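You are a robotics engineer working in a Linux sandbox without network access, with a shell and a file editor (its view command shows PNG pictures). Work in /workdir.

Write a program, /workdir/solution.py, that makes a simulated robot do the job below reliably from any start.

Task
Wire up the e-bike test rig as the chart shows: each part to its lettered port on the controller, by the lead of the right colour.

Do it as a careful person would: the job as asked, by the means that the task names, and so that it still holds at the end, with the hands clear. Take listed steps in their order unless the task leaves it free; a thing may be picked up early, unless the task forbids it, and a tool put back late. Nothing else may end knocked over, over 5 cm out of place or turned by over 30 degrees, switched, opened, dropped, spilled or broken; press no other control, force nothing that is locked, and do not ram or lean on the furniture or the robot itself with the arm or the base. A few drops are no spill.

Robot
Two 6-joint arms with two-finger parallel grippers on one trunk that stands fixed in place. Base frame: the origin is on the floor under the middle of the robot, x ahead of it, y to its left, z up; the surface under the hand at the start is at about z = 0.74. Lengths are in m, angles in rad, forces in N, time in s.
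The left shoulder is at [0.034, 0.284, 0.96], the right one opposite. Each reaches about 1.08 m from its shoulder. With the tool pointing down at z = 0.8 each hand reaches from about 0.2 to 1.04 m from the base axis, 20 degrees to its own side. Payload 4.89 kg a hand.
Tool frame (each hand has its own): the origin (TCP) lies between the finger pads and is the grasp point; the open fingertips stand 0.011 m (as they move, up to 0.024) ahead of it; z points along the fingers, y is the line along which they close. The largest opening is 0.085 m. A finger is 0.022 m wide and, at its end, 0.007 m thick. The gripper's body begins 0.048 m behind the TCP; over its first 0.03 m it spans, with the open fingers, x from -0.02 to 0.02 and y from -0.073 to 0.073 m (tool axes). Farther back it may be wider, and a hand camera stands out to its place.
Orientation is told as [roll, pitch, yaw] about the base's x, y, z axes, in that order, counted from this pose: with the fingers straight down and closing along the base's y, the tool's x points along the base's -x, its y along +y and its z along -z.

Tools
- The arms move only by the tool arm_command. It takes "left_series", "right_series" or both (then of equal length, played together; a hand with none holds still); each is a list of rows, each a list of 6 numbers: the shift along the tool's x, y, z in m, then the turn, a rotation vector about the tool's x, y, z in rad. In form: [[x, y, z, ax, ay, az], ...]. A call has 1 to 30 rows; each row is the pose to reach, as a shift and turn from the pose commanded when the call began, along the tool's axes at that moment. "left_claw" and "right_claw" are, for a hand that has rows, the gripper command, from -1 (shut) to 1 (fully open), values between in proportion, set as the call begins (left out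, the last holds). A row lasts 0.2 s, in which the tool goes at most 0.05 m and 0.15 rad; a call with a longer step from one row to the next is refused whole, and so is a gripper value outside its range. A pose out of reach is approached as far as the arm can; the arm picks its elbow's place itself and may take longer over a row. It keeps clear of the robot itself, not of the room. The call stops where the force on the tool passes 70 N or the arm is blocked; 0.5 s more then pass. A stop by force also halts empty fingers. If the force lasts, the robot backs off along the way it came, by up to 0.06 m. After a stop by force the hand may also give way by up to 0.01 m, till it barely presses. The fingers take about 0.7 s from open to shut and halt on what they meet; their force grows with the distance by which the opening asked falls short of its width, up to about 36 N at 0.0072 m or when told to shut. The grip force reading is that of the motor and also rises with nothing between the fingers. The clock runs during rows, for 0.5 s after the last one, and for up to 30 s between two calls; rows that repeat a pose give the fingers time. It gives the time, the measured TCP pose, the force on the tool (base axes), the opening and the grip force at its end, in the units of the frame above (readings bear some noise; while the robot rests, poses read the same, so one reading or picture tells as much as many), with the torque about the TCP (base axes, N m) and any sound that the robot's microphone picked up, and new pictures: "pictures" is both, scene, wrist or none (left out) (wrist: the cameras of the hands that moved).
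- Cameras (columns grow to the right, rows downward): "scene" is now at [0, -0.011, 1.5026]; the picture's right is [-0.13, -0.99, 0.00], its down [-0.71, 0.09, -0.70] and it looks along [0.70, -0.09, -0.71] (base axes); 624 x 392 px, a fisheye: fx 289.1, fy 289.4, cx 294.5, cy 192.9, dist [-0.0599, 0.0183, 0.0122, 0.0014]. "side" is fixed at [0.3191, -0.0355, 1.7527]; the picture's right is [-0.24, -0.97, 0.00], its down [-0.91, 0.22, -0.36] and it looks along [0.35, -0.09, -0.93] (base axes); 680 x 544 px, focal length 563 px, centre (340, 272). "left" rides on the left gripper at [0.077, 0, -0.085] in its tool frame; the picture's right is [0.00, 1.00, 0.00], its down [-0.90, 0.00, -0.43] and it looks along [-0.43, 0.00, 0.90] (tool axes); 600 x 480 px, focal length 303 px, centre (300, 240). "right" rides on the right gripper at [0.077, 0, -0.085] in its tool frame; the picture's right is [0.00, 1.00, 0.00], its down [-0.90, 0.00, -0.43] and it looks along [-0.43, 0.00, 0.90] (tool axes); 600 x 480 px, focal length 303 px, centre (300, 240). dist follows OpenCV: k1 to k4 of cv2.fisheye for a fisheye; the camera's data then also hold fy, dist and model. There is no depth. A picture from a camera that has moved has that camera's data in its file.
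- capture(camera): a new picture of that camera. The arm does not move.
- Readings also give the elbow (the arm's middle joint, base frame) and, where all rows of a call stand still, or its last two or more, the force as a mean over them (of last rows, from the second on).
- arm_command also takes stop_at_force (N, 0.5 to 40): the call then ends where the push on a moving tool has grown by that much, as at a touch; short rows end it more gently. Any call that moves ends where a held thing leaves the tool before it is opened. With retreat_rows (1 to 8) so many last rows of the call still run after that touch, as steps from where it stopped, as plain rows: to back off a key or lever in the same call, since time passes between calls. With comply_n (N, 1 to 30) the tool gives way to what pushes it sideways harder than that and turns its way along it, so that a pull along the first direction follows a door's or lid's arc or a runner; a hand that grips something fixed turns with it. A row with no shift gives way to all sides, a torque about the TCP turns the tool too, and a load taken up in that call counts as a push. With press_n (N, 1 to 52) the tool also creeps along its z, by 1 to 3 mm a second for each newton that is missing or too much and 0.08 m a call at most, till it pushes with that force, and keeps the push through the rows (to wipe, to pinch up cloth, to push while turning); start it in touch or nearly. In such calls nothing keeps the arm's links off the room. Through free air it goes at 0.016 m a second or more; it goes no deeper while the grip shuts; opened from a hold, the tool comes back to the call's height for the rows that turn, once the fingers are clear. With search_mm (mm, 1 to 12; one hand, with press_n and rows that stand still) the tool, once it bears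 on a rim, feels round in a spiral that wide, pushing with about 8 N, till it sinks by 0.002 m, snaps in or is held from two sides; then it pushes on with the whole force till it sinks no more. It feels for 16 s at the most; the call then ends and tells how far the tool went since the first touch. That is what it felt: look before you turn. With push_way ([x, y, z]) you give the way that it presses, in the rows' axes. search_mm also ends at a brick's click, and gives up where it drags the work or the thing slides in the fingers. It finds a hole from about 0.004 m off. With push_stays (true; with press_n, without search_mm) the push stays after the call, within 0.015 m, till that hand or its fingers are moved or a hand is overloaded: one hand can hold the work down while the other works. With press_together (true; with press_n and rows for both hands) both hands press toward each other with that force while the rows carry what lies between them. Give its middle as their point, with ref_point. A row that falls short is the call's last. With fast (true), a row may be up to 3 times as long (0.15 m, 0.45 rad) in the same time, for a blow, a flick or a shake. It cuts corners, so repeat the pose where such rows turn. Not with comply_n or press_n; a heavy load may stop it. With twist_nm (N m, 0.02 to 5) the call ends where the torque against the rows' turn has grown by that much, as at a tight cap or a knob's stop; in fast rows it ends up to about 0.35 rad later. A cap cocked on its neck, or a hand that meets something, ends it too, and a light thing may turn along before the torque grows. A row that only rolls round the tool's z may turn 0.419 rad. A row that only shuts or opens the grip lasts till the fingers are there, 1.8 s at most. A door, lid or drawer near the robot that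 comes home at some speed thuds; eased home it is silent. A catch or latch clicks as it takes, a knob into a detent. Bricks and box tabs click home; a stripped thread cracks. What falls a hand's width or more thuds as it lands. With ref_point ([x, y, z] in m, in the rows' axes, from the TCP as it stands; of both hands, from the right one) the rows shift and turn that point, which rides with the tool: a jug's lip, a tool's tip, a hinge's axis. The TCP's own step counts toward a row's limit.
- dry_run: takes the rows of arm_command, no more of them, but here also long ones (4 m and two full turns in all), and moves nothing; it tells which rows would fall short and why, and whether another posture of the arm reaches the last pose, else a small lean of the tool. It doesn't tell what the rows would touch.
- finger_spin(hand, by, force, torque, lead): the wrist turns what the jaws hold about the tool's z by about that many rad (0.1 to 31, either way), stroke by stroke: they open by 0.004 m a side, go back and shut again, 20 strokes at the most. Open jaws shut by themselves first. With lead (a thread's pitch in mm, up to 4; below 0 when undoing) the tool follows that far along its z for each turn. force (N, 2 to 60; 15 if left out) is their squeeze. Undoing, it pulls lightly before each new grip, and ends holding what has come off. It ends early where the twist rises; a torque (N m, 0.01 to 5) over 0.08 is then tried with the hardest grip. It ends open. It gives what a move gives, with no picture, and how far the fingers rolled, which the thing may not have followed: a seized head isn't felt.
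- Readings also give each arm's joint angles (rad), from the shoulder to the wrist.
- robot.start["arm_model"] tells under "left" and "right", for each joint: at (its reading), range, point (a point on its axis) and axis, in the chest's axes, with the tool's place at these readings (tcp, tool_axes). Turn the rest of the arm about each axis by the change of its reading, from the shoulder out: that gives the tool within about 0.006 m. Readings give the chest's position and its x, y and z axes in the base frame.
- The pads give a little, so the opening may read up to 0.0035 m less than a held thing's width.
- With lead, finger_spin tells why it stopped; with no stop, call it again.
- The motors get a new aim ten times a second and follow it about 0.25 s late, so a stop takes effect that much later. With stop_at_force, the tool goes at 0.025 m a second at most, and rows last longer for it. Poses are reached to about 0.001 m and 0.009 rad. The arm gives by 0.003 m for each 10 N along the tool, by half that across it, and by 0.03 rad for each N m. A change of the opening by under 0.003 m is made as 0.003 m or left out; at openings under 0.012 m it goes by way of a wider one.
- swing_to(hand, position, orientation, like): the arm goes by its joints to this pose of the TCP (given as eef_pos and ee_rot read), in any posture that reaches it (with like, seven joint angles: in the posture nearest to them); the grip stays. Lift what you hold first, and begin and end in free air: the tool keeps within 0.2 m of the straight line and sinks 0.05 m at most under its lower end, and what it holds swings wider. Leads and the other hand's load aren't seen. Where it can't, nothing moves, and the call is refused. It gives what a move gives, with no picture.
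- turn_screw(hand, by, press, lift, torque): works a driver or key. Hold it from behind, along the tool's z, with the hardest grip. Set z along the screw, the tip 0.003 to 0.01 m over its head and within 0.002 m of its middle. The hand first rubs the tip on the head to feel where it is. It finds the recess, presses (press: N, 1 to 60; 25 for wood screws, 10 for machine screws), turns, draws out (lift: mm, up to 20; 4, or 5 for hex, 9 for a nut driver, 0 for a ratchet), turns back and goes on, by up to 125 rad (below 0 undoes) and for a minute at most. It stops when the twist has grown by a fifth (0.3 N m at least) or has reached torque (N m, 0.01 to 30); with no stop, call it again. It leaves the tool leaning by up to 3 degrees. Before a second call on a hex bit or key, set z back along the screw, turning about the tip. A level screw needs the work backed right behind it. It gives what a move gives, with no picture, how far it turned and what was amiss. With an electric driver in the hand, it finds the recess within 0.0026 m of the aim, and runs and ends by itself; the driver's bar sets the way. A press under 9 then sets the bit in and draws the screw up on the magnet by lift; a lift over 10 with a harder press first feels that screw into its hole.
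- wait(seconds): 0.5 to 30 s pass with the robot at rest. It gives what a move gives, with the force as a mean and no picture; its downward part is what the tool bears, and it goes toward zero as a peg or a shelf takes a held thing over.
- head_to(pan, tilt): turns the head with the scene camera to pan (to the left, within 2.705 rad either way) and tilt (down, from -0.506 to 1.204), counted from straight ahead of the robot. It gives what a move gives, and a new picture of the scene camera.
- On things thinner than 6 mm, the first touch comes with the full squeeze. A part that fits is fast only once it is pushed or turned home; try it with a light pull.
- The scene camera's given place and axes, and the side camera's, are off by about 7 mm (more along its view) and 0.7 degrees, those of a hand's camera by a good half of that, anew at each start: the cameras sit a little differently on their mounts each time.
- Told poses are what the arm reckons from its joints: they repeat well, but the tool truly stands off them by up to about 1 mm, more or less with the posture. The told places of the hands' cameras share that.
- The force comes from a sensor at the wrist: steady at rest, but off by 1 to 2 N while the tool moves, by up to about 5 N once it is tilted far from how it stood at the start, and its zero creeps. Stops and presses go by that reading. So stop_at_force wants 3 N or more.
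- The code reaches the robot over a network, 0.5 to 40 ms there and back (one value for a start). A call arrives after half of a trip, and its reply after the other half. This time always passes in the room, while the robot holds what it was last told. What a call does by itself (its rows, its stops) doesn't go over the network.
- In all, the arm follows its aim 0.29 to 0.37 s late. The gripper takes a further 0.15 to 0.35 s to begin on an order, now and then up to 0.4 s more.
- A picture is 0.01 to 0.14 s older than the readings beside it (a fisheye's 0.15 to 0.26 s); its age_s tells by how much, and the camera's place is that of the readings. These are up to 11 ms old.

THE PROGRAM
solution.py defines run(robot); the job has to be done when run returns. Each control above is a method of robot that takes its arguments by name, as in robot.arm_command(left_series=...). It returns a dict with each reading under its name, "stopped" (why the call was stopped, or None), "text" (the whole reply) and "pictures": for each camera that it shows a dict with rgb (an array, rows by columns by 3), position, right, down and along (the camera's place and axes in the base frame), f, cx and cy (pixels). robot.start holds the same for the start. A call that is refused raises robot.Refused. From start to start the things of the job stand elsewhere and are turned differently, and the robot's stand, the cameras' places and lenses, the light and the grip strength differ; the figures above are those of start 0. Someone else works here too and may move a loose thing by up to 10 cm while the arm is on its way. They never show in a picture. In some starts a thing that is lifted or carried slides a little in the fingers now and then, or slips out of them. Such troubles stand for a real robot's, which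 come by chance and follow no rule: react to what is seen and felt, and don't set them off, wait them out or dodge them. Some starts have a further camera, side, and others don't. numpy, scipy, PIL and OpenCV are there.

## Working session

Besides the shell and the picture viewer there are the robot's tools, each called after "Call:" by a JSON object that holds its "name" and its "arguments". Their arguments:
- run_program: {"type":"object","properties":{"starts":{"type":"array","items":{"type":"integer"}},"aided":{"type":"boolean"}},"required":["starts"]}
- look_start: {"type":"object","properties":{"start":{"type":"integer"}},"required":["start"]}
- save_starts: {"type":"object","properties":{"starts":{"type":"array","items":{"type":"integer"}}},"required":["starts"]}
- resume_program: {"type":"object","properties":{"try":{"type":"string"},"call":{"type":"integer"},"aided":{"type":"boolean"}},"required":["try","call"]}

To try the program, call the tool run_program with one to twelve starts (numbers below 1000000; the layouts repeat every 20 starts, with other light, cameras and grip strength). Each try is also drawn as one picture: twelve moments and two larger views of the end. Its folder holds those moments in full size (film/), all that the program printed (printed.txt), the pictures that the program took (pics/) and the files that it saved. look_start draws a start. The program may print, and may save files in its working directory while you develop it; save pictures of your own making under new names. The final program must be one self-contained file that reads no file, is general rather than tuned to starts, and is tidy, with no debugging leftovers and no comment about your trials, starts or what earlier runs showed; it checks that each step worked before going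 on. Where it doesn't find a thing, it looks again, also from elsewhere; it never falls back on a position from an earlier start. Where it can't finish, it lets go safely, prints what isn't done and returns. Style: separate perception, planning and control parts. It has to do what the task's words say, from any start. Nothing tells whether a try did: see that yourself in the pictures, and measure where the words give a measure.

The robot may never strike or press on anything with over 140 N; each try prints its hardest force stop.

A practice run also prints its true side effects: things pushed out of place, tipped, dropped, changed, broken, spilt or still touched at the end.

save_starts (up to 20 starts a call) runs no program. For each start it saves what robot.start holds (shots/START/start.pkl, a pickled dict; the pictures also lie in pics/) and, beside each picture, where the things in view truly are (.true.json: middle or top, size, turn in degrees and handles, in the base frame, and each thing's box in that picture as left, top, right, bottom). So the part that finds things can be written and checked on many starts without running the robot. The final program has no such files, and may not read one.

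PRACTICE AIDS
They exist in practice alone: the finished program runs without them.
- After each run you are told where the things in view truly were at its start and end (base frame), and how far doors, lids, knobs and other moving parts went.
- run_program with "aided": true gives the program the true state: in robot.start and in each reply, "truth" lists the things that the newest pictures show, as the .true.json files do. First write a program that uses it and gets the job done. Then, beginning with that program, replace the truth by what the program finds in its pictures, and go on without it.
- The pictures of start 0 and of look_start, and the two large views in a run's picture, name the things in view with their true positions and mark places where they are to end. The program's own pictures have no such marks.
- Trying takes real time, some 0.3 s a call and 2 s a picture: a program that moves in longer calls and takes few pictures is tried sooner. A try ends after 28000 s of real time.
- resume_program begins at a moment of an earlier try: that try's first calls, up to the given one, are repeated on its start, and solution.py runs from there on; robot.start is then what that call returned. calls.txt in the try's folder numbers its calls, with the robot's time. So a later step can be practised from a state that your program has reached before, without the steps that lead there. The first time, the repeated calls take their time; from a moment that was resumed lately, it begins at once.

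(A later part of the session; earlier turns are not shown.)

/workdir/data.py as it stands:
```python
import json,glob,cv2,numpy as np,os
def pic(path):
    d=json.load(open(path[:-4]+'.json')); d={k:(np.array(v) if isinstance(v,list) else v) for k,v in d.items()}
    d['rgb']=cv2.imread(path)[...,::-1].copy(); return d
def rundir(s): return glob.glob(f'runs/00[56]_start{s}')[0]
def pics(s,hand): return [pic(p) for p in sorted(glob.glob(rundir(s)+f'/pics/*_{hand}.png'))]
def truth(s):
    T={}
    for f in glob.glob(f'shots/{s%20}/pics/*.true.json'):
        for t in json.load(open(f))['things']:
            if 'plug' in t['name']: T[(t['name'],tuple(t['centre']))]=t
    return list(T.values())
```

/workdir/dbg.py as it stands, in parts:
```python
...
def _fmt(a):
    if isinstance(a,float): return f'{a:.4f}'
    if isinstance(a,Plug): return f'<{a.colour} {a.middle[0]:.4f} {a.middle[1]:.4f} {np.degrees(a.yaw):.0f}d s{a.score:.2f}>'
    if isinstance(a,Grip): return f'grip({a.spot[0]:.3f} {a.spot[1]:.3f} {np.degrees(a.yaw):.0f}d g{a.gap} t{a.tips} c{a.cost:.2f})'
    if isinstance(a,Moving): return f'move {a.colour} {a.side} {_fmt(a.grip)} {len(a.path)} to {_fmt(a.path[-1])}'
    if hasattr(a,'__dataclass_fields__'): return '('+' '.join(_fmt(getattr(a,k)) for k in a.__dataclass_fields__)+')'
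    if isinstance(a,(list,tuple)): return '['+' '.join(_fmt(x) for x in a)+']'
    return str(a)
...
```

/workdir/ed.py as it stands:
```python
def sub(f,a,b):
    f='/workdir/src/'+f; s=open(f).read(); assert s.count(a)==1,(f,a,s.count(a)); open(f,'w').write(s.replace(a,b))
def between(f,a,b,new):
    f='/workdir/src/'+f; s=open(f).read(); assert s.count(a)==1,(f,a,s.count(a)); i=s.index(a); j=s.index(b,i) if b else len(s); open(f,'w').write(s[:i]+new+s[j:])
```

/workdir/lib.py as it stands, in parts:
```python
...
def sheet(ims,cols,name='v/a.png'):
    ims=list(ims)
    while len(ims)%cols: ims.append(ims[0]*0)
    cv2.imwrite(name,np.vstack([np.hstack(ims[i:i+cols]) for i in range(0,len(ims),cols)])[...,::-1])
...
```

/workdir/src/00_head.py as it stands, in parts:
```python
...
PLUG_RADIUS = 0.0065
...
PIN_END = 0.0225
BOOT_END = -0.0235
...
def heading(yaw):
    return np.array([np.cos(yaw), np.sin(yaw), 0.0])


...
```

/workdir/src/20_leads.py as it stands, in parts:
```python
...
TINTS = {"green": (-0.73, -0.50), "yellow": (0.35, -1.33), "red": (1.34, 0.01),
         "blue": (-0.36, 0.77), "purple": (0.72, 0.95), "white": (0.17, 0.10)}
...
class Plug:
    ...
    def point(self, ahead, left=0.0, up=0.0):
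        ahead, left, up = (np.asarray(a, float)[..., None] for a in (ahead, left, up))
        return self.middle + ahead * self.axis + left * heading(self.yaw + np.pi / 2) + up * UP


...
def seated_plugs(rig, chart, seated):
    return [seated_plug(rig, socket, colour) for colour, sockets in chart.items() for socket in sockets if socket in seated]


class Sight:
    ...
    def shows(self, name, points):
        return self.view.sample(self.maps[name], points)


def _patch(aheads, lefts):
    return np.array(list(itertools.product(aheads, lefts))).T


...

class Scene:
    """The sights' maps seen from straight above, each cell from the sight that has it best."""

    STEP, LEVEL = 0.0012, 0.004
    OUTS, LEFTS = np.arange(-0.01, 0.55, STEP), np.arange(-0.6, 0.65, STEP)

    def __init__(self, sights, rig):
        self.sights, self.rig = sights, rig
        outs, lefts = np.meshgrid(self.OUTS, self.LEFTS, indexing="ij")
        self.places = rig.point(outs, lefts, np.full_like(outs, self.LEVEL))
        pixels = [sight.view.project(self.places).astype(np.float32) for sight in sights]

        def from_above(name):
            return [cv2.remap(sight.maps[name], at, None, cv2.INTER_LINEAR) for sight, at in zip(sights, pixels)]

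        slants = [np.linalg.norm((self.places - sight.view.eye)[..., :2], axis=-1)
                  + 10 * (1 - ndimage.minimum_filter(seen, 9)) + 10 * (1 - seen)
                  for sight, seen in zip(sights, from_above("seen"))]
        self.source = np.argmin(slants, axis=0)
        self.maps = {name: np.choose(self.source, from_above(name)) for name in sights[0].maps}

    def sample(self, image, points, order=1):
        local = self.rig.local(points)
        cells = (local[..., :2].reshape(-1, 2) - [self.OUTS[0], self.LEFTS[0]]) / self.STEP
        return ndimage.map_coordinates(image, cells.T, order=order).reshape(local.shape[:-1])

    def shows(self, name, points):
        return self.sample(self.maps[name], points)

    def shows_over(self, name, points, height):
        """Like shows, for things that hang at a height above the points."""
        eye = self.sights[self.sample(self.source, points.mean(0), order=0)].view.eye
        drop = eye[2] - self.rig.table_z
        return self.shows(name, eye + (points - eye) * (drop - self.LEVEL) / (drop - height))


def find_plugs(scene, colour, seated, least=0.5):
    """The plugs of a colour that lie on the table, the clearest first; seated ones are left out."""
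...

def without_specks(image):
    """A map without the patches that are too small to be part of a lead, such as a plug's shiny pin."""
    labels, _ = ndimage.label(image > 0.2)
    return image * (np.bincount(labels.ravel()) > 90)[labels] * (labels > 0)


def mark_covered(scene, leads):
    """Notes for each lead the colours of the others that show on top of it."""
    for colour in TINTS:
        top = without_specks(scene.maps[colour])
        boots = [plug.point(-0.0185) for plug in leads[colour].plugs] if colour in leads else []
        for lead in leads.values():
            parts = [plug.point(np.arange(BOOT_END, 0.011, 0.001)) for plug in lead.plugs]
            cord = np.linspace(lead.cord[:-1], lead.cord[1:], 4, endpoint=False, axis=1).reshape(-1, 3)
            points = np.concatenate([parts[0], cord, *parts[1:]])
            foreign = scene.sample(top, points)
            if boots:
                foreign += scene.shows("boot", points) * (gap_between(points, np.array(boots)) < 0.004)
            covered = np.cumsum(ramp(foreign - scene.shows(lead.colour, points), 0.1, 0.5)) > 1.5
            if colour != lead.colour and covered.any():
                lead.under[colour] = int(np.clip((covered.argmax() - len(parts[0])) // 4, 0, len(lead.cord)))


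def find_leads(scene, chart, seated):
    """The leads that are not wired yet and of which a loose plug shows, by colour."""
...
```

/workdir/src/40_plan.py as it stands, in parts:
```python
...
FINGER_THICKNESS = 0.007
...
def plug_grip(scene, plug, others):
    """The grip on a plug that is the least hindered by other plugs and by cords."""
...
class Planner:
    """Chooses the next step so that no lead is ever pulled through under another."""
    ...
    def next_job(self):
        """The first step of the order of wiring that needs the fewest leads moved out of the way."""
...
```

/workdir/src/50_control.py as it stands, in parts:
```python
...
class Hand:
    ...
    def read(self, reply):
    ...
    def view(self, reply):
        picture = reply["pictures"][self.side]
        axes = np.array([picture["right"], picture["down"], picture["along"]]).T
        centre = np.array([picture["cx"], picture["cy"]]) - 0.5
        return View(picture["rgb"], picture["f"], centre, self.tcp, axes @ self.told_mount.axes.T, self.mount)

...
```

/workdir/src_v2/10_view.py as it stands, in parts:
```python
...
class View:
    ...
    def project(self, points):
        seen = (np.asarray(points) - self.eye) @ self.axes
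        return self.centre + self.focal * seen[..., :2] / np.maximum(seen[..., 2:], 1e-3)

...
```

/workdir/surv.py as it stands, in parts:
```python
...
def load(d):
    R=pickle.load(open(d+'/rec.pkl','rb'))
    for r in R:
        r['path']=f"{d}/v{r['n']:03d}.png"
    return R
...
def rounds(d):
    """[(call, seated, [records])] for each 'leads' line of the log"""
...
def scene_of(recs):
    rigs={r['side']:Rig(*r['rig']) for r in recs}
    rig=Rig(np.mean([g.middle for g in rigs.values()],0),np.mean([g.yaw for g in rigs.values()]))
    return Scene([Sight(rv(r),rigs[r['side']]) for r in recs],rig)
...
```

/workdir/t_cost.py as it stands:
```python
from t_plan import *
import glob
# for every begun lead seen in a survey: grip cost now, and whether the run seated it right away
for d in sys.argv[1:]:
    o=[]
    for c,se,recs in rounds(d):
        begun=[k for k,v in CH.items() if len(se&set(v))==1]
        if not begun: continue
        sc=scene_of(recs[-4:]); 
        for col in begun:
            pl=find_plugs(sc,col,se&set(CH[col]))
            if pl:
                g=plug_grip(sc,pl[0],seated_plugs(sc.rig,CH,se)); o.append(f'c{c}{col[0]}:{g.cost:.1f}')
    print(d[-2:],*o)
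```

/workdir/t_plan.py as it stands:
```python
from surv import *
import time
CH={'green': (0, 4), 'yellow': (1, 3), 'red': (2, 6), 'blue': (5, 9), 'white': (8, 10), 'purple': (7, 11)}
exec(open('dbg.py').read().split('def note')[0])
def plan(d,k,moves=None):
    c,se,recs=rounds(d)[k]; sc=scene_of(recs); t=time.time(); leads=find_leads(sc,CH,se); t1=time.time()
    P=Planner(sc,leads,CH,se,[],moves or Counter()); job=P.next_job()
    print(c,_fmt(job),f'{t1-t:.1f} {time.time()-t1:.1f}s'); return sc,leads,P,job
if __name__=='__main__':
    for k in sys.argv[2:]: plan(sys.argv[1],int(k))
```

View /workdir/v/a.png

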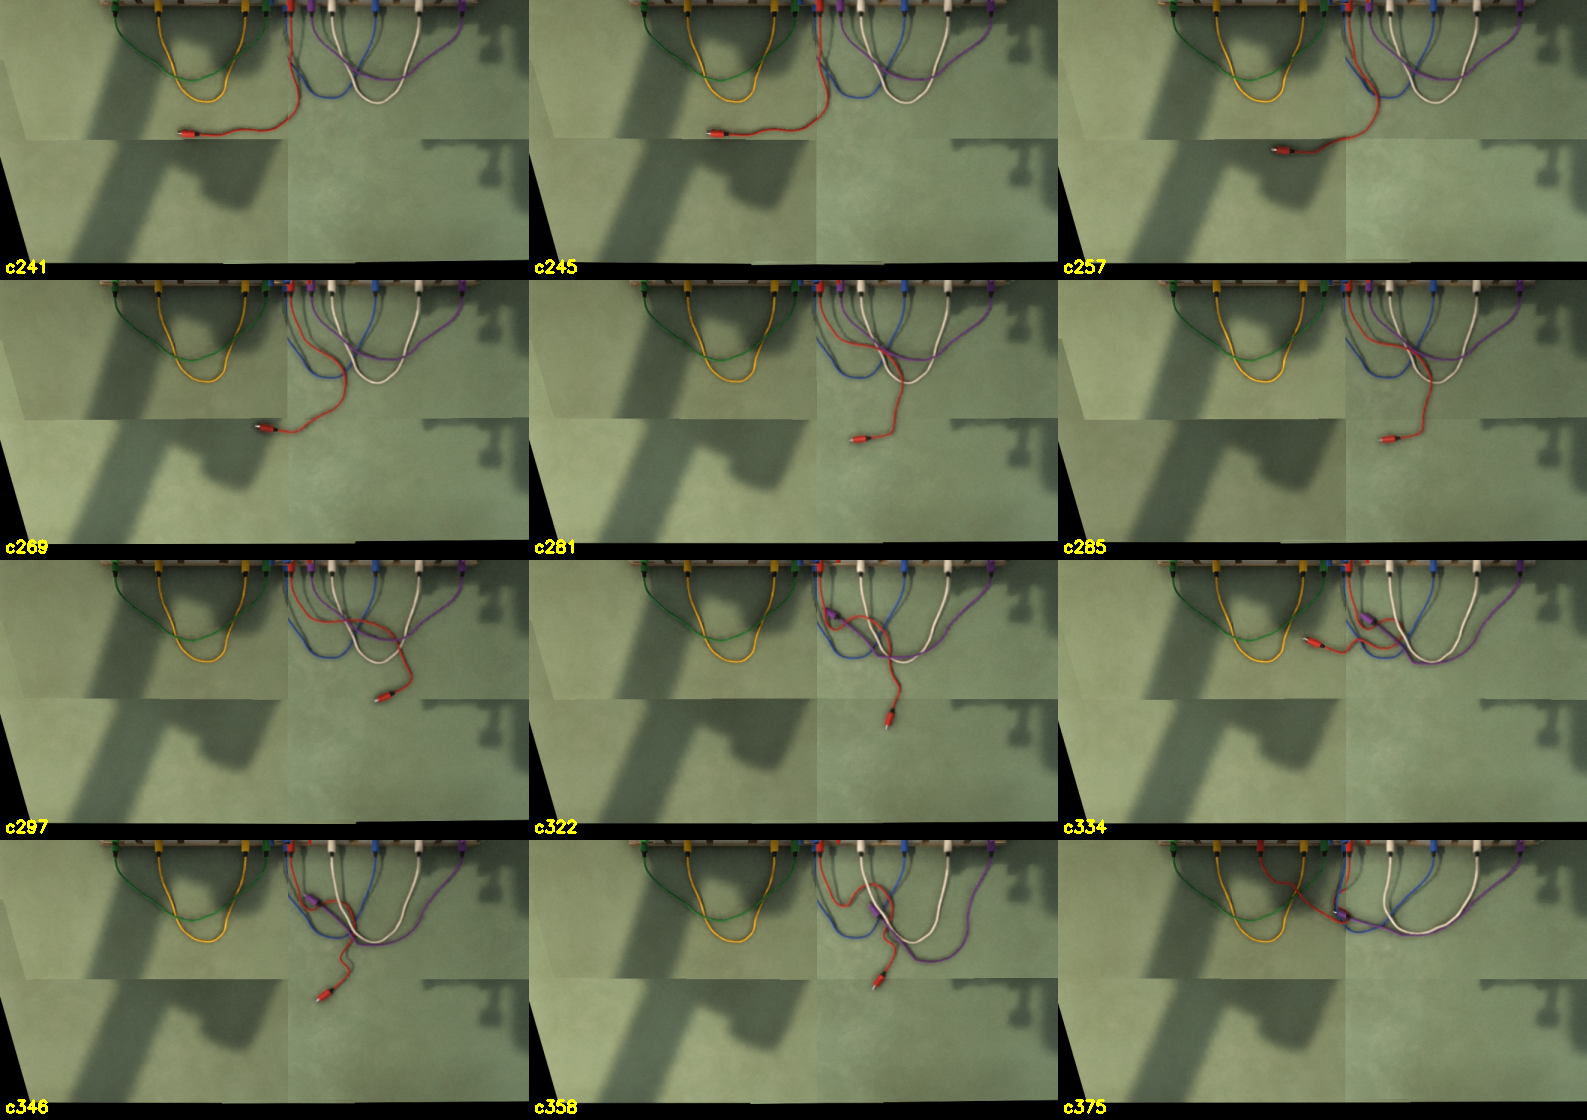

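```bash
cd /workdir; cat > t_hind.py <<'EOF'
from t_plan import *
def parts(scene,plug,plugs):
    colour=plug.colour; spot=plug.point(-0.005); yaw=plug.yaw; gap=0.026; width=2*PLUG_RADIUS; span=(BOOT_END+0.005,PIN_END+0.005)
    def area(name, aheads, lefts, heights=(Scene.LEVEL,)):
        ahead, left = _patch(np.arange(*aheads, 0.002), lefts)
        points = spot + ahead[:, None] * heading(yaw) + left[:, None] * heading(yaw + np.pi / 2)
        return [round(float(scene.shows_over(name, points, height).sum()*3),1) for height in heights]
    lefts = np.outer([1, -1], np.arange(width / 2 + 0.0025, gap / 2 + FINGER_THICKNESS + 0.002, 0.0015))
    for o in TINTS:
        H=(Scene.LEVEL,0.017,0.03)
        f=area(o,(-0.013,0.0131),lefts[:,2*(o==colour):].ravel(),H); v=area(o,span,np.arange(-0.003,0.0031,0.0015),H)
        if max(f+v)>2: print('   ',o,'flank',f,'over',v)
    print('   cost',plug_grip(scene,plug,plugs).cost)
from sol import _patch if False else None
EOF
sed -i '$d' t_hind.py; cat lib.py | head -30
```

```text
import glob,os
for _f in sorted(glob.glob('/workdir/src/*.py')): exec(compile(open(_f).read(),_f,'exec'))
import data,pickle
_a=np.arcsin(0.4301)
NOM=Mount(np.array([0.077,0,-0.085]),np.array([[0,1,0],[-np.cos(_a),0,-np.sin(_a)],[-np.sin(_a),0,np.cos(_a)]]).T)
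def toview(p,mount=NOM):
    B=np.array([p['right'],p['down'],p['along']]).T
    tool=B@NOM.axes.T
    return View(p['rgb'],p['f'],np.array([p['cx'],p['cy']])-0.5,p['position']-tool@NOM.place,tool,mount)
def views(s,h): return [toview(p) for p in data.pics(s,h)]
def sheet(ims,cols,name='v/a.png'):
    ims=list(ims)
    while len(ims)%cols: ims.append(ims[0]*0)
    cv2.imwrite(name,np.vstack([np.hstack(ims[i:i+cols]) for i in range(0,len(ims),cols)])[...,::-1])
def cviews(s,h):
    cal=pickle.load(open('/workdir/cal.pkl','rb'))[s,h]
    m=Mount(cal[0],cal[1]); return [v.with_mount(m) for v in views(s,h)],Rig(cal[2],cal[3])
```

```bash
cd /workdir; cat >> t_hind.py <<'EOF'
def close(d,n,col,se):
    r=load(d)[n]; sc=scene_of([r]); pl=find_plugs(sc,col,se&set(CH[col]),0.6); print(d,n,_fmt(pl))
    if pl: parts(sc,pl[0],seated_plugs(sc.rig,CH,se))
    return sc,pl
def zoom(sc,plug,names,size=0.04,px=300):
    a,l=np.meshgrid(np.linspace(-size,size,px),np.linspace(size,-size,px)); P=plug.point(a,l,0.004-PLUG_RADIUS)
    s=sc.sights[sc.sample(sc.source,plug.middle,order=0)]
    ims=[cv2.remap(s.view.rgb,s.view.project(P).astype(np.float32),None,cv2.INTER_LINEAR)]
    for n in names: ims.append(np.repeat((255*sc.shows(n,P)).astype(np.uint8)[...,None],3,-1))
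    return np.hstack(ims)
if __name__=='__main__':
    d='runs/015_start58'; se={0,1,3,4,5,6,7,8,9,10,11}; ims=[]
    for n in (87,107):
        sc,pl=close(d,n,'red',se); ims.append(zoom(sc,pl[0],['red','white','yellow','green']))
    for c,s,recs in rounds(d):
        if c in (257,269):
            sc=scene_of(recs); pl=find_plugs(sc,'red',{6}); print(c); parts(sc,pl[0],seated_plugs(sc.rig,CH,se)); ims.append(zoom(sc,pl[0],['red','white','yellow','green']))
    sheet(ims,1)
EOF
python t_hind.py
```

```text
Traceback (most recent call last):
  File "/workdir/t_hind.py", line 27, in <module>
    sc,pl=close(d,n,'red',se); ims.append(zoom(sc,pl[0],['red','white','yellow','green']))
          ~~~~~^^^^^^^^^^^^^^
  File "/workdir/t_hind.py", line 15, in close
    r=load(d)[n]; sc=scene_of([r]); pl=find_plugs(sc,col,se&set(CH[col]),0.6); print(d,n,_fmt(pl))
                                                                                         ^^^^
NameError: name '_fmt' is not defined
```

View /workdir/v/a.png

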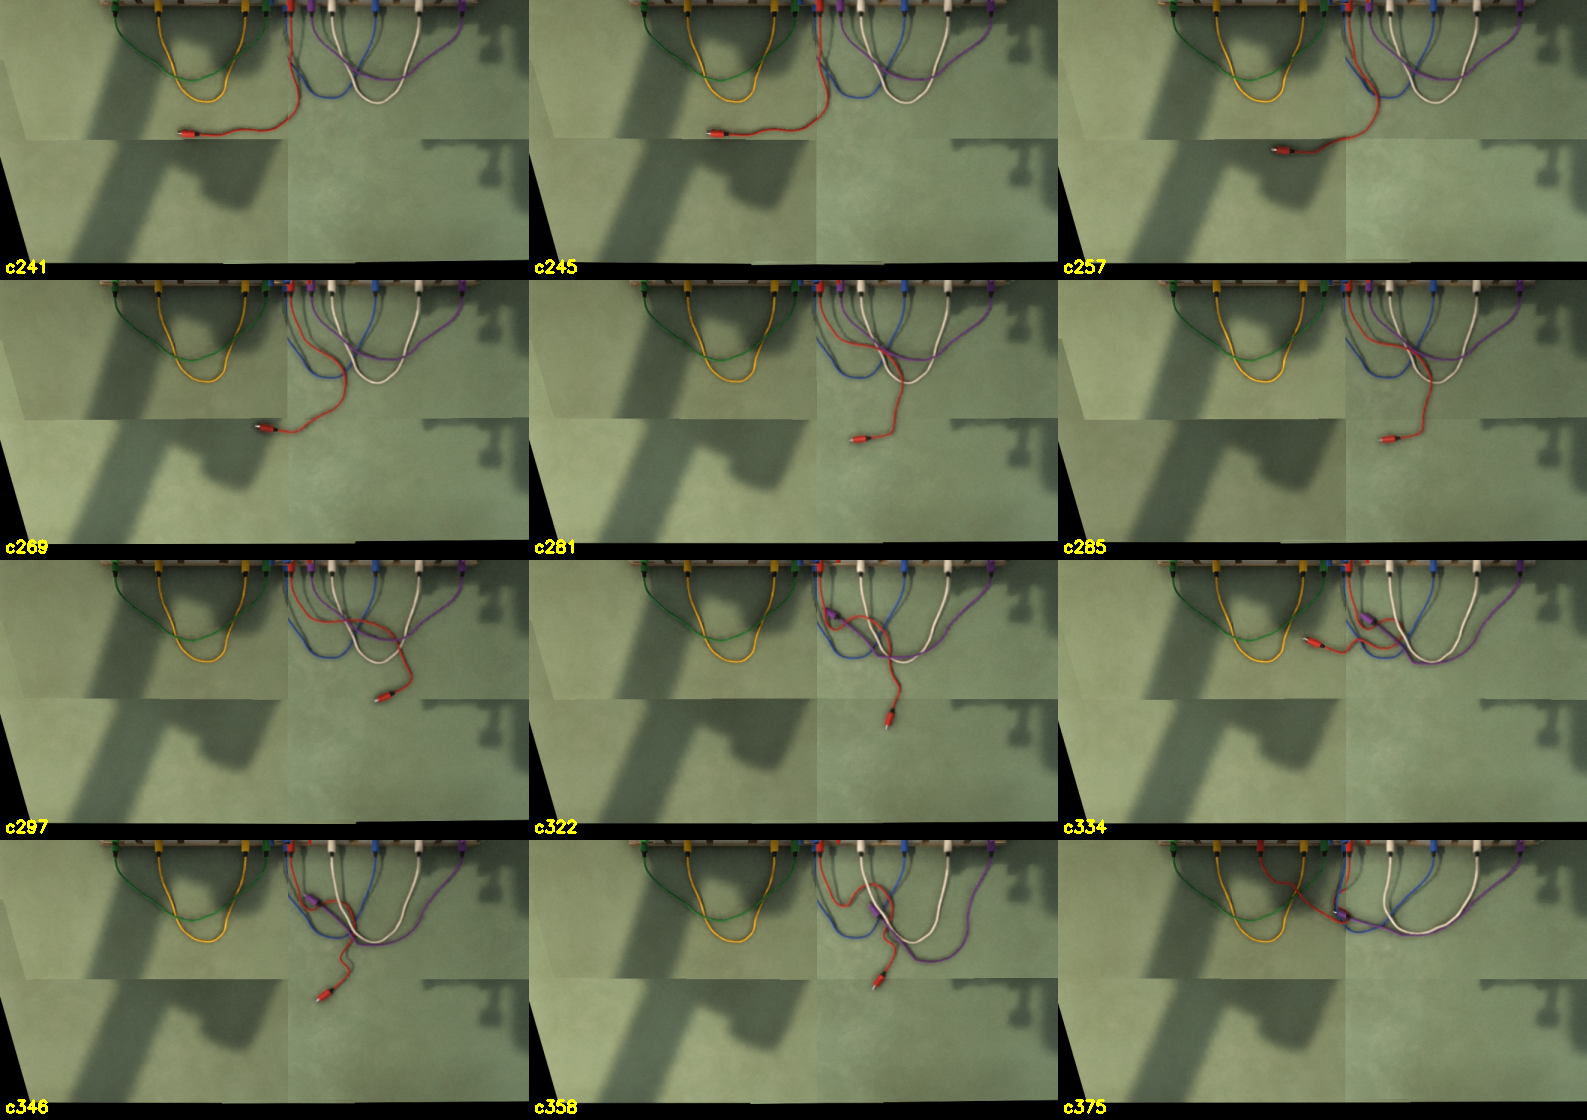

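```bash
cd /workdir; sed -i '1a import t_plan,lib; _fmt=t_plan._fmt; _patch=lib._patch' t_hind.py; python t_hind.py
```

```text
runs/015_start58 87 [<red 0.5181 0.0825 86d s0.93>]
    red flank [0.0, 0.0, 0.0] over [231.5, 205.1, 193.3]
    white flank [0.0, 0.0, 0.0] over [23.4, 26.6, 22.5]
   cost 5.2251973152160645
runs/015_start58 107 [<red 0.4667 -0.2048 97d s0.97>]
    red flank [0.0, 0.0, 0.0] over [235.5, 208.1, 195.5]
    white flank [0.0, 0.0, 0.0] over [19.5, 23.8, 21.0]
   cost 4.441407203674316
257
    red flank [0.0, 0.0, 10.3] over [229.5, 232.4, 174.2]
    white flank [0.0, 0.0, 0.0] over [42.0, 23.8, 3.7]
   cost 6.0
269
    red flank [0.0, 0.3, 28.3] over [227.4, 235.0, 115.1]
    white flank [0.0, 0.0, 0.0] over [41.6, 14.6, 0.0]
   cost 6.0
```

View /workdir/v/a.png

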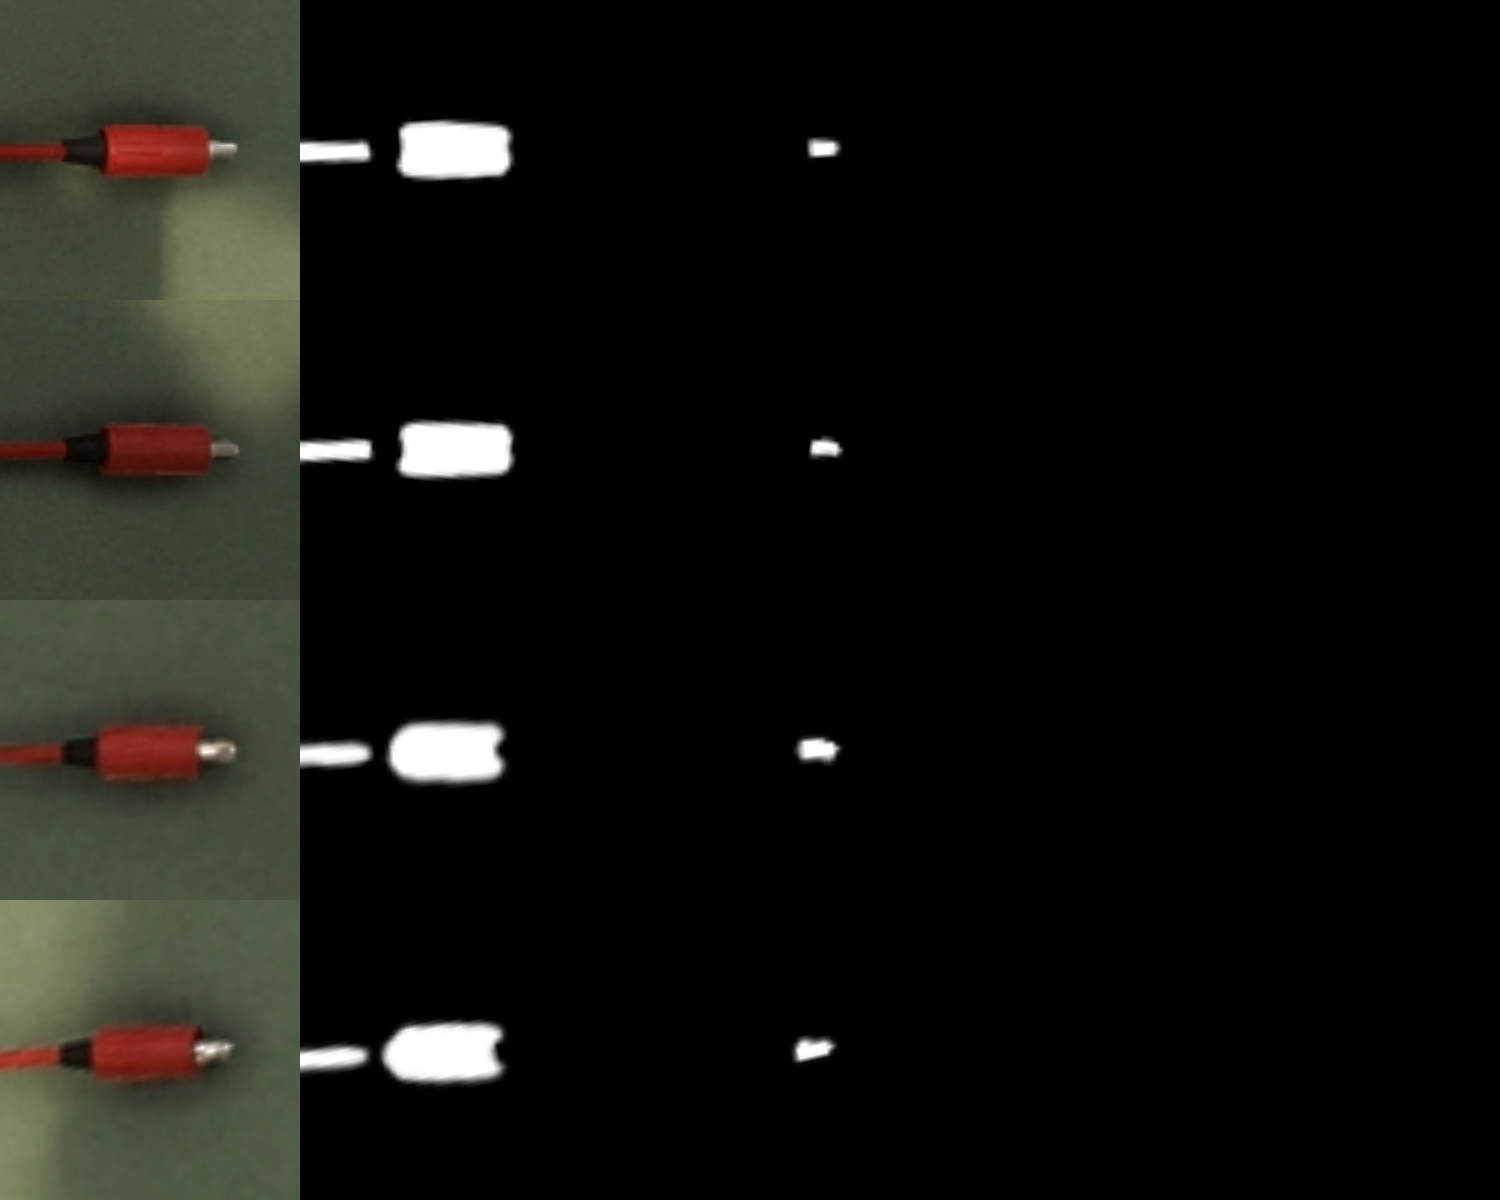

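```bash
cd /workdir; cat > t_z.py <<'EOF'
from t_hind import *
d='runs/015_start58'; ims=[]
for c,s,recs in rounds(d):
    if c==297:
        sc=scene_of(recs); L=find_leads(sc,CH,s); ld=L['red']; print(ld.under,len(ld.cord),ld.cord[31])
        p=Plug('red',ld.cord[31]+[0,0,0.004],np.pi/2+sc.rig.yaw+np.pi)
        ims.append(zoom(sc,p,['red','purple','white'],0.06,380))
sc=scene_of([load(d)[117]]); ims.append(zoom(sc,p,['red','purple','white'],0.06,380))
sheet(ims,1)
EOF
python t_z.py
```

```text
{'purple': 31} 98 [ 0.6216 -0.3353  0.7421]
```

View /workdir/v/a.png

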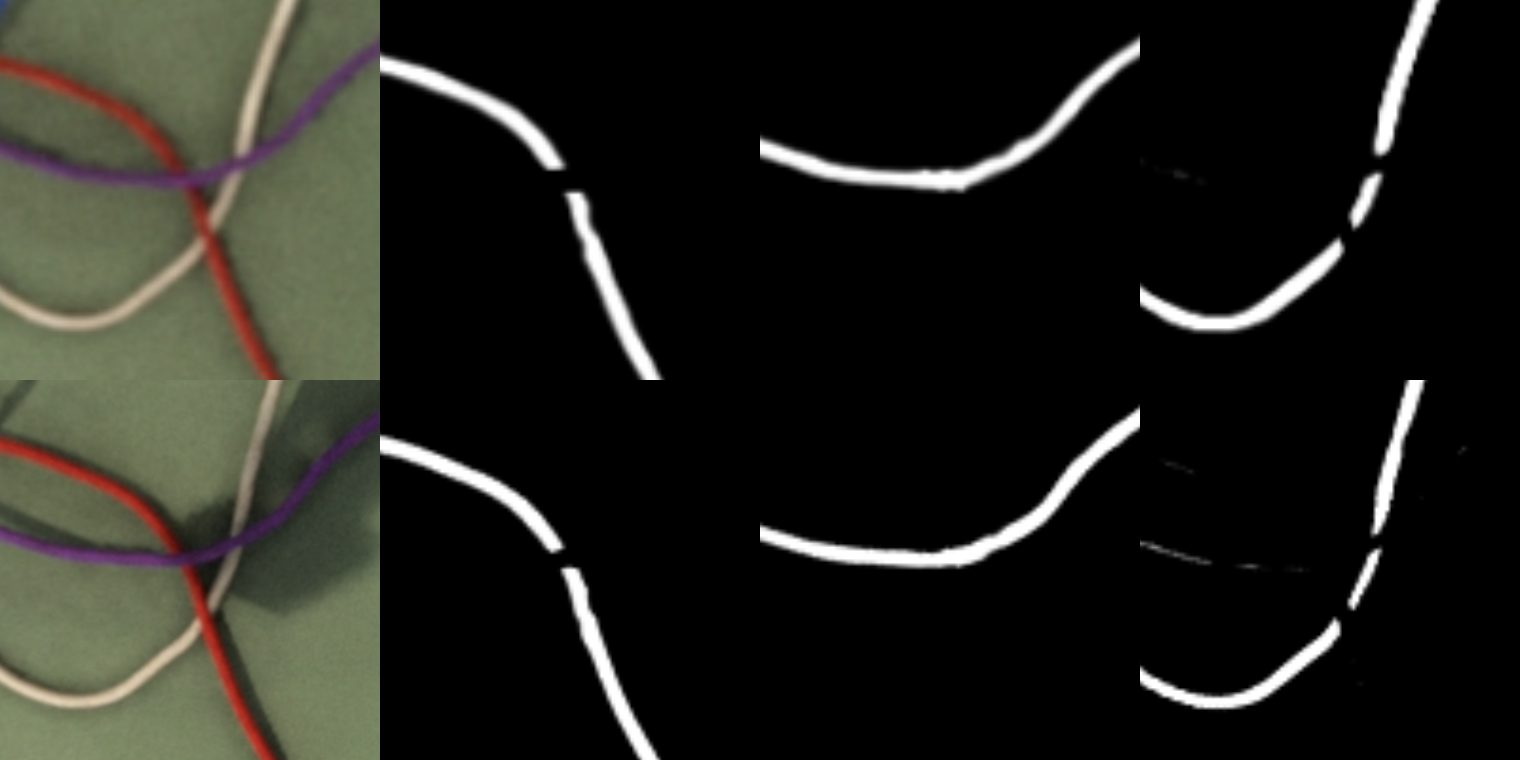

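```bash
cd /workdir; cat > t_under.py <<'EOF'
import re,glob
CH={'green': (0, 4), 'yellow': (1, 3), 'red': (2, 6), 'blue': (5, 9), 'white': (8, 10), 'purple': (7, 11)}
for d in sorted(glob.glob('runs/01[135]_*')):
    try: L=open(d+'/log.txt').read().split('\n')
    except: continue
    for i,l in enumerate(L):
        m=re.match(r'\[(\d+) [^\]]*\] leads \[([\d ]*)\]',l)
        if not m: continue
        se={int(x) for x in m[2].split()}
        for col,u in re.findall(r"\[(\w+) \[[^\]]*\] \{([^}]*)\}\]",l):
            if not u: continue
            u=eval('{'+u+'}'); n=len(se&set(CH[col]))
            hard={k:v for k,v in u.items() if se&set(CH[k])}
            if hard:
                job=next(x for x in L[i:] if '] job' in x)
                print(d[5:],m[1],col,'begun' if n else 'loose',hard,'|',job.split('] job')[1][:60])
EOF
python t_under.py
```

```text
Traceback (most recent call last):
  File "/workdir/t_under.py", line 13, in <module>
    hard={k:v for k,v in u.items() if se&set(CH[k])}
                         ^^^^^^^
AttributeError: 'set' object has no attribute 'items'
```

```bash
cd /workdir; sed -i "s/u=eval('{'+u+'}');/u=eval('{'+u+'}'); u=u if isinstance(u,dict) else dict.fromkeys(u,-1);/" t_under.py; python t_under.py; cat ed.py; cat build.sh
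```

```text
011_start43 83 yellow loose {'purple': -1} |  (<purple 0.7055 -0.1417 -4d s0.92> grip(0.700 -0.141 -4d g0
011_start44 132 green loose {'red': -1} |  (<red 0.6192 0.1069 -79d s0.96> grip(0.618 0.112 -79d g0.02
013_start42 227 blue loose {'purple': -1} |  (<purple 0.4670 -0.1631 -88d s0.95> grip(0.467 -0.158 -88d 
013_start42 259 blue begun {'red': -1} |  (<blue 0.5027 -0.1161 -89d s0.97> grip(0.503 -0.111 -89d g0
013_start46 84 green begun {'yellow': -1} |  move green left grip(0.659 0.200 -42d g0.018 t0.0 c0.00) 3 
013_start46 96 green begun {'yellow': -1} |  (<green 0.6836 0.1846 -54d s0.66> grip(0.677 0.193 -54d g0.
013_start47 161 white loose {'blue': -1} |  (<blue 0.7672 -0.1349 32d s0.94> grip(0.763 -0.138 32d g0.0
013_start48 162 red begun {'blue': -1} |  (<red 0.8235 0.2079 42d s0.96> grip(0.820 0.205 42d g0.026 
013_start51 206 purple begun {'white': -1} |  move purple right grip(0.615 -0.299 39d g0.018 t0.0 c0.00) 
013_start52 161 blue begun {'red': -1} |  (<blue 0.8342 -0.2314 -40d s0.99> grip(0.830 -0.228 -40d g0
015_start53 130 green begun {'yellow': 29} |  move green left grip(0.643 0.238 52d g0.018 t0.0 c1.44) 3 t
015_start53 142 purple loose {'green': 52} |  move green left grip(0.583 0.106 53d g0.018 t0.0 c0.24) 3 t
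015_start53 154 purple loose {'green': 39} |  (<green 0.5032 0.1038 68d s0.98> grip(0.501 0.099 68d g0.02
015_start54 118 yellow loose {'blue': 38} |  (<blue 0.4933 -0.1515 -100d s0.99> grip(0.494 -0.147 -100d 
015_start54 165 red begun {'blue': 76} |  move red left grip(0.693 0.189 52d g0.018 t0.0 c0.24) 3 to 
015_start55 190 blue begun {'red': 76} |  (<blue 0.6875 -0.2476 -54d s0.93> grip(0.685 -0.244 -54d g0
015_start56 146 white loose {'blue': 75} |  (<blue 0.6956 -0.3082 -1d s0.90> grip(0.691 -0.308 -1d g0.0
015_start57 52 white loose {'blue': 67} |  (<blue 0.6468 -0.1092 40d s0.98> grip(0.643 -0.112 40d g0.0
015_start57 117 yellow loose {'purple': 15} |  (<purple 0.5641 -0.1791 -68d s0.97> grip(0.560 -0.169 -68d 
015_start57 121 yellow loose {'purple': 15} |  move purple right grip(0.547 -0.134 -78d g0.018 t0.0 c0.08)
015_start57 133 yellow loose {'purple': 61} |  (<purple 0.5072 -0.1136 -95d s0.94> grip(0.508 -0.109 -95d 
015_start58 297 red begun {'purple': 31} |  move red right grip(0.651 -0.304 64d g0.018 t0.0 c0.32) 3 t
015_start58 322 red begun {'purple': 26} |  move red right grip(0.549 -0.273 30d g0.018 t0.0 c1.36) 3 t
015_start58 334 red begun {'purple': 41, 'white': 46} |  move red right grip(0.601 -0.113 -79d g0.018 t0.0 c3.04) 3 
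015_start58 346 red begun {'purple': 30, 'white': 34} |  move red right grip(0.565 -0.231 -36d g0.018 t0.0 c1.04) 3 
015_start58 358 red begun {'purple': 25, 'white': 27} |  (<red 0.5048 -0.2428 145d s0.87> grip(0.509 -0.246 145d g0.
015_start59 66 purple loose {'white': 6} |  (<white 0.4837 -0.2358 -103d s0.89> grip(0.485 -0.231 -103d
015_start59 159 green loose {'red': 88} |  (<red 0.6946 0.1133 -14d s0.90> grip(0.690 0.114 -14d g0.02
015_start60 202 red begun {'blue': 76} |  (<red 0.7306 0.1469 53d s0.95> grip(0.728 0.143 53d g0.026 
015_start61 178 white loose {'blue': 30} |  (<blue 0.6174 -0.1466 30d s0.99> grip(0.613 -0.149 30d g0.0
def sub(f,a,b):
    f='/workdir/src/'+f; s=open(f).read(); assert s.count(a)==1,(f,a,s.count(a)); open(f,'w').write(s.replace(a,b))
def between(f,a,b,new):
    f='/workdir/src/'+f; s=open(f).read(); assert s.count(a)==1,(f,a,s.count(a)); i=s.index(a); j=s.index(b,i) if b else len(s); open(f,'w').write(s[:i]+new+s[j:])
cd /workdir; cat src/*.py dbg.py > solution.py; python -c "import ast;ast.parse(open('solution.py').read())"
```

```bash
cd /workdir; rm -rf src_v3; cp -r src src_v3; python - <<'EOF'
from ed import *
between('20_leads.py','def without_specks(image):','def mark_covered','')
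sub('20_leads.py','''class Scene:
    """The sights' maps seen from straight above, each cell from the sight that has it best."""
''','''def without_specks(image):
    """A map without the patches that are too small to be part of a lead, such as a plug's shiny pin."""
    labels, _ = ndimage.label(image > 0.2)
    return image * (np.bincount(labels.ravel()) > 90)[labels] * (labels > 0)


class Scene:
    """The sights' maps seen from straight above, each cell from the sight that has it best."""
''')
sub('20_leads.py','''for name in sights[0].maps}

''','''for name in sights[0].maps}
        self.solid = {colour: without_specks(self.maps[colour]) for colour in TINTS}

''')
sub('20_leads.py','''    def shows_over(self, name, points, height):
        """Like shows, for things that hang at a height above the points."""''','''    def shows_over(self, colour, points, height):
        """How much of a lead shows at a height above the points."""''')
sub('20_leads.py','''        return self.shows(name, eye + (points - eye) * (drop - self.LEVEL) / (drop - height))
''','''        return self.sample(self.solid[colour], eye + (points - eye) * (drop - self.LEVEL) / (drop - height))

    def crowding(self, colours):
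        """A map of how much of the table near each cell is covered by some leads."""
        covered = np.maximum.reduce([0 * self.maps["lead"], *(self.solid[colour] for colour in colours)])
        return cv2.GaussianBlur(covered, (0, 0), 0.018 / self.STEP)
''')
sub('20_leads.py','''        top = without_specks(scene.maps[colour])
''','')
sub('20_leads.py','foreign = scene.sample(top, points)','foreign = scene.sample(scene.solid[colour], points)')
EOF
python t_hind.py; for d in runs/015_start{46,53,54,55,56,57,58,59,60,61} runs/013_start42; do echo $d; done | xargs -P 6 -n 1 python t_cost.py
```

```text
runs/015_start58 87 [<red 0.5181 0.0825 86d s0.93>]
    red flank [0.0, 0.0, 0.0] over [229.8, 203.7, 192.3]
   cost 0.0
runs/015_start58 107 [<red 0.4667 -0.2048 97d s0.97>]
    red flank [0.0, 0.0, 0.0] over [234.6, 207.6, 194.9]
   cost 0.0
257
    red flank [0.0, 0.0, 8.9] over [227.9, 230.9, 171.7]
   cost 0.0
269
    red flank [0.0, 0.0, 27.0] over [225.7, 233.0, 112.0]
   cost 0.0
53 c52w:0.0 c97y:0.4 c130g:0.0 c142g:0.0 c154g:0.0 c201r:0.0 c235b:0.0 c269p:0.0
56 c65g:0.0 c99y:0.0 c146b:0.1 c178w:0.0 c211p:0.0 c245r:0.0 c257r:0.0 c269r:0.0
46 c52y:0.0 c85g:0.0 c130w:7.4 c142w:0.4 c175r:0.0 c209p:0.0 c243b:0.0
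57 c52b:0.0 c84w:0.0 c117p:0.5 c121p:0.4 c133p:0.0 c179r:0.0 c211g:0.0 c245y:0.0
55 c52y:0.0 c85g:0.0 c131r:0.0 c143r:0.0 c190b:0.0 c223w:0.0 c256p:1.9 c260p:1.4 c272p:0.0
54 c52p:0.0 c85w:0.0 c118b:0.0 c165r:0.0 c177r:0.0 c189r:0.0 c201r:0.0 c235g:0.0 c268y:0.0
61 c65r:0.0 c98y:0.0 c132g:0.0 c178b:0.0 c211w:0.0 c245p:0.0
60 c52w:0.0 c97p:0.6 c106p:0.5 c118p:0.4 c152b:0.0 c156b:0.0 c168b:0.0 c202r:0.0 c235g:0.0 c268y:0.0
59 c66w:0.0 c113p:0.0 c159r:0.0 c192b:0.4 c196b:0.4 c208b:0.0 c241g:0.0 c274y:0.0
42 c65y:11.9 c74y:12.5 c86y:0.0 c118r:0.0 c150g:0.0 c195w:0.0 c227p:0.0 c259b:0.0
58 c52y:0.0 c85g:0.0 c130b:0.0 c162w:7.0 c174w:0.0 c207p:0.0 c241r:0.0 c245r:0.0 c257r:0.0 c269r:0.0 c281r:0.0 c285r:0.0 c297r:0.0 c322r:0.0 c322p:11.7 c334r:0.0 c334p:11.5 c346r:0.0 c346p:11.5 c358r:0.0 c358p:5.5 c375p:8.6 c387p:0.0
```

```bash
cd /workdir; cat > t_diff.py <<'EOF'
from t_plan import *
import t_plan
_fmt=t_plan._fmt
d=sys.argv[1]; L=open(d+'/log.txt').read().split('\n'); moves=Counter(); out=[]
for c,se,recs in rounds(d):
    old=next(l for l in L if l.startswith(f'[{c} ') and '] job' in l).split('] job ')[1]
    if old.startswith('move') or len(sys.argv)>2:
        sc=scene_of(recs[-4:]); leads=find_leads(sc,CH,se)
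        job=Planner(sc,leads,CH,se,Record(moves=Counter(moves))).next_job(); new=_fmt(job)
        k=lambda s: (s.split()[0].strip('(<'),s.split()[1] if s.startswith('move') else '', ' 3 to' in s)
        if k(old)!=k(new) or ' 3 to' in new: out.append(f'{d[-2:]} c{c} OLD {old[:60]} {old[-45:-25] if old[0]=="m" else ""}\n        NEW {new[:130]}')
    if old.startswith('move'): moves[old.split()[1]]+=1
print('\n'.join(out))
EOF
grep -n "failed_spots\|self.moves\|is_trapped" src/*.py
```

```text
src/40_plan.py:251:    def __init__(self, scene, leads, chart, seated, failed_spots, moves):
src/40_plan.py:253:        self.failed_spots, self.moves = failed_spots, moves
src/40_plan.py:264:    def is_trapped(self, lead):
src/40_plan.py:270:        return 5 * sum(np.linalg.norm(spot - failed) < radius for failed in self.failed_spots)
src/40_plan.py:307:            risky = self.may_be_buried(mate, socket) and not self.moves[lead.colour]
src/40_plan.py:332:        rig, options, trapped = self.rig, [], self.is_trapped(lead)
src/40_plan.py:356:        wanted_way = 0.05 + 0.025 * self.moves[lead.colour] + covered * TRACE_STEP
src/40_plan.py:399:                 if seatings[colour] is None or (self.is_trapped(lead) and self.moves[colour] < MAX_MOVES)}
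src/40_plan.py:411:                if self.moves[other] < MAX_MOVES and (job := self.laying_out(self.leads[other])):
src/40_plan.py:413:            ways = [self.laying_out, self.shifting][::-1 if self.moves[colour] % 2 else 1]
src/60_job.py:28:        self.failed_spots = []
src/60_job.py:29:        self.moves = Counter()
src/60_job.py:152:        self.failed_spots.append(grip.spot)
src/60_job.py:176:            self.failed_spots.append(job.grip.spot)
src/60_job.py:178:            self.moves[job.colour] += 1
src/60_job.py:201:        self.failed_spots.append(job.grip.spot)
src/60_job.py:263:            self.failed_spots.clear()
src/60_job.py:313:            job = Planner(scene, leads, self.chart, self.seated, self.failed_spots, self.moves).next_job()
src/60_job.py:321:                self.failed_spots.clear()
```

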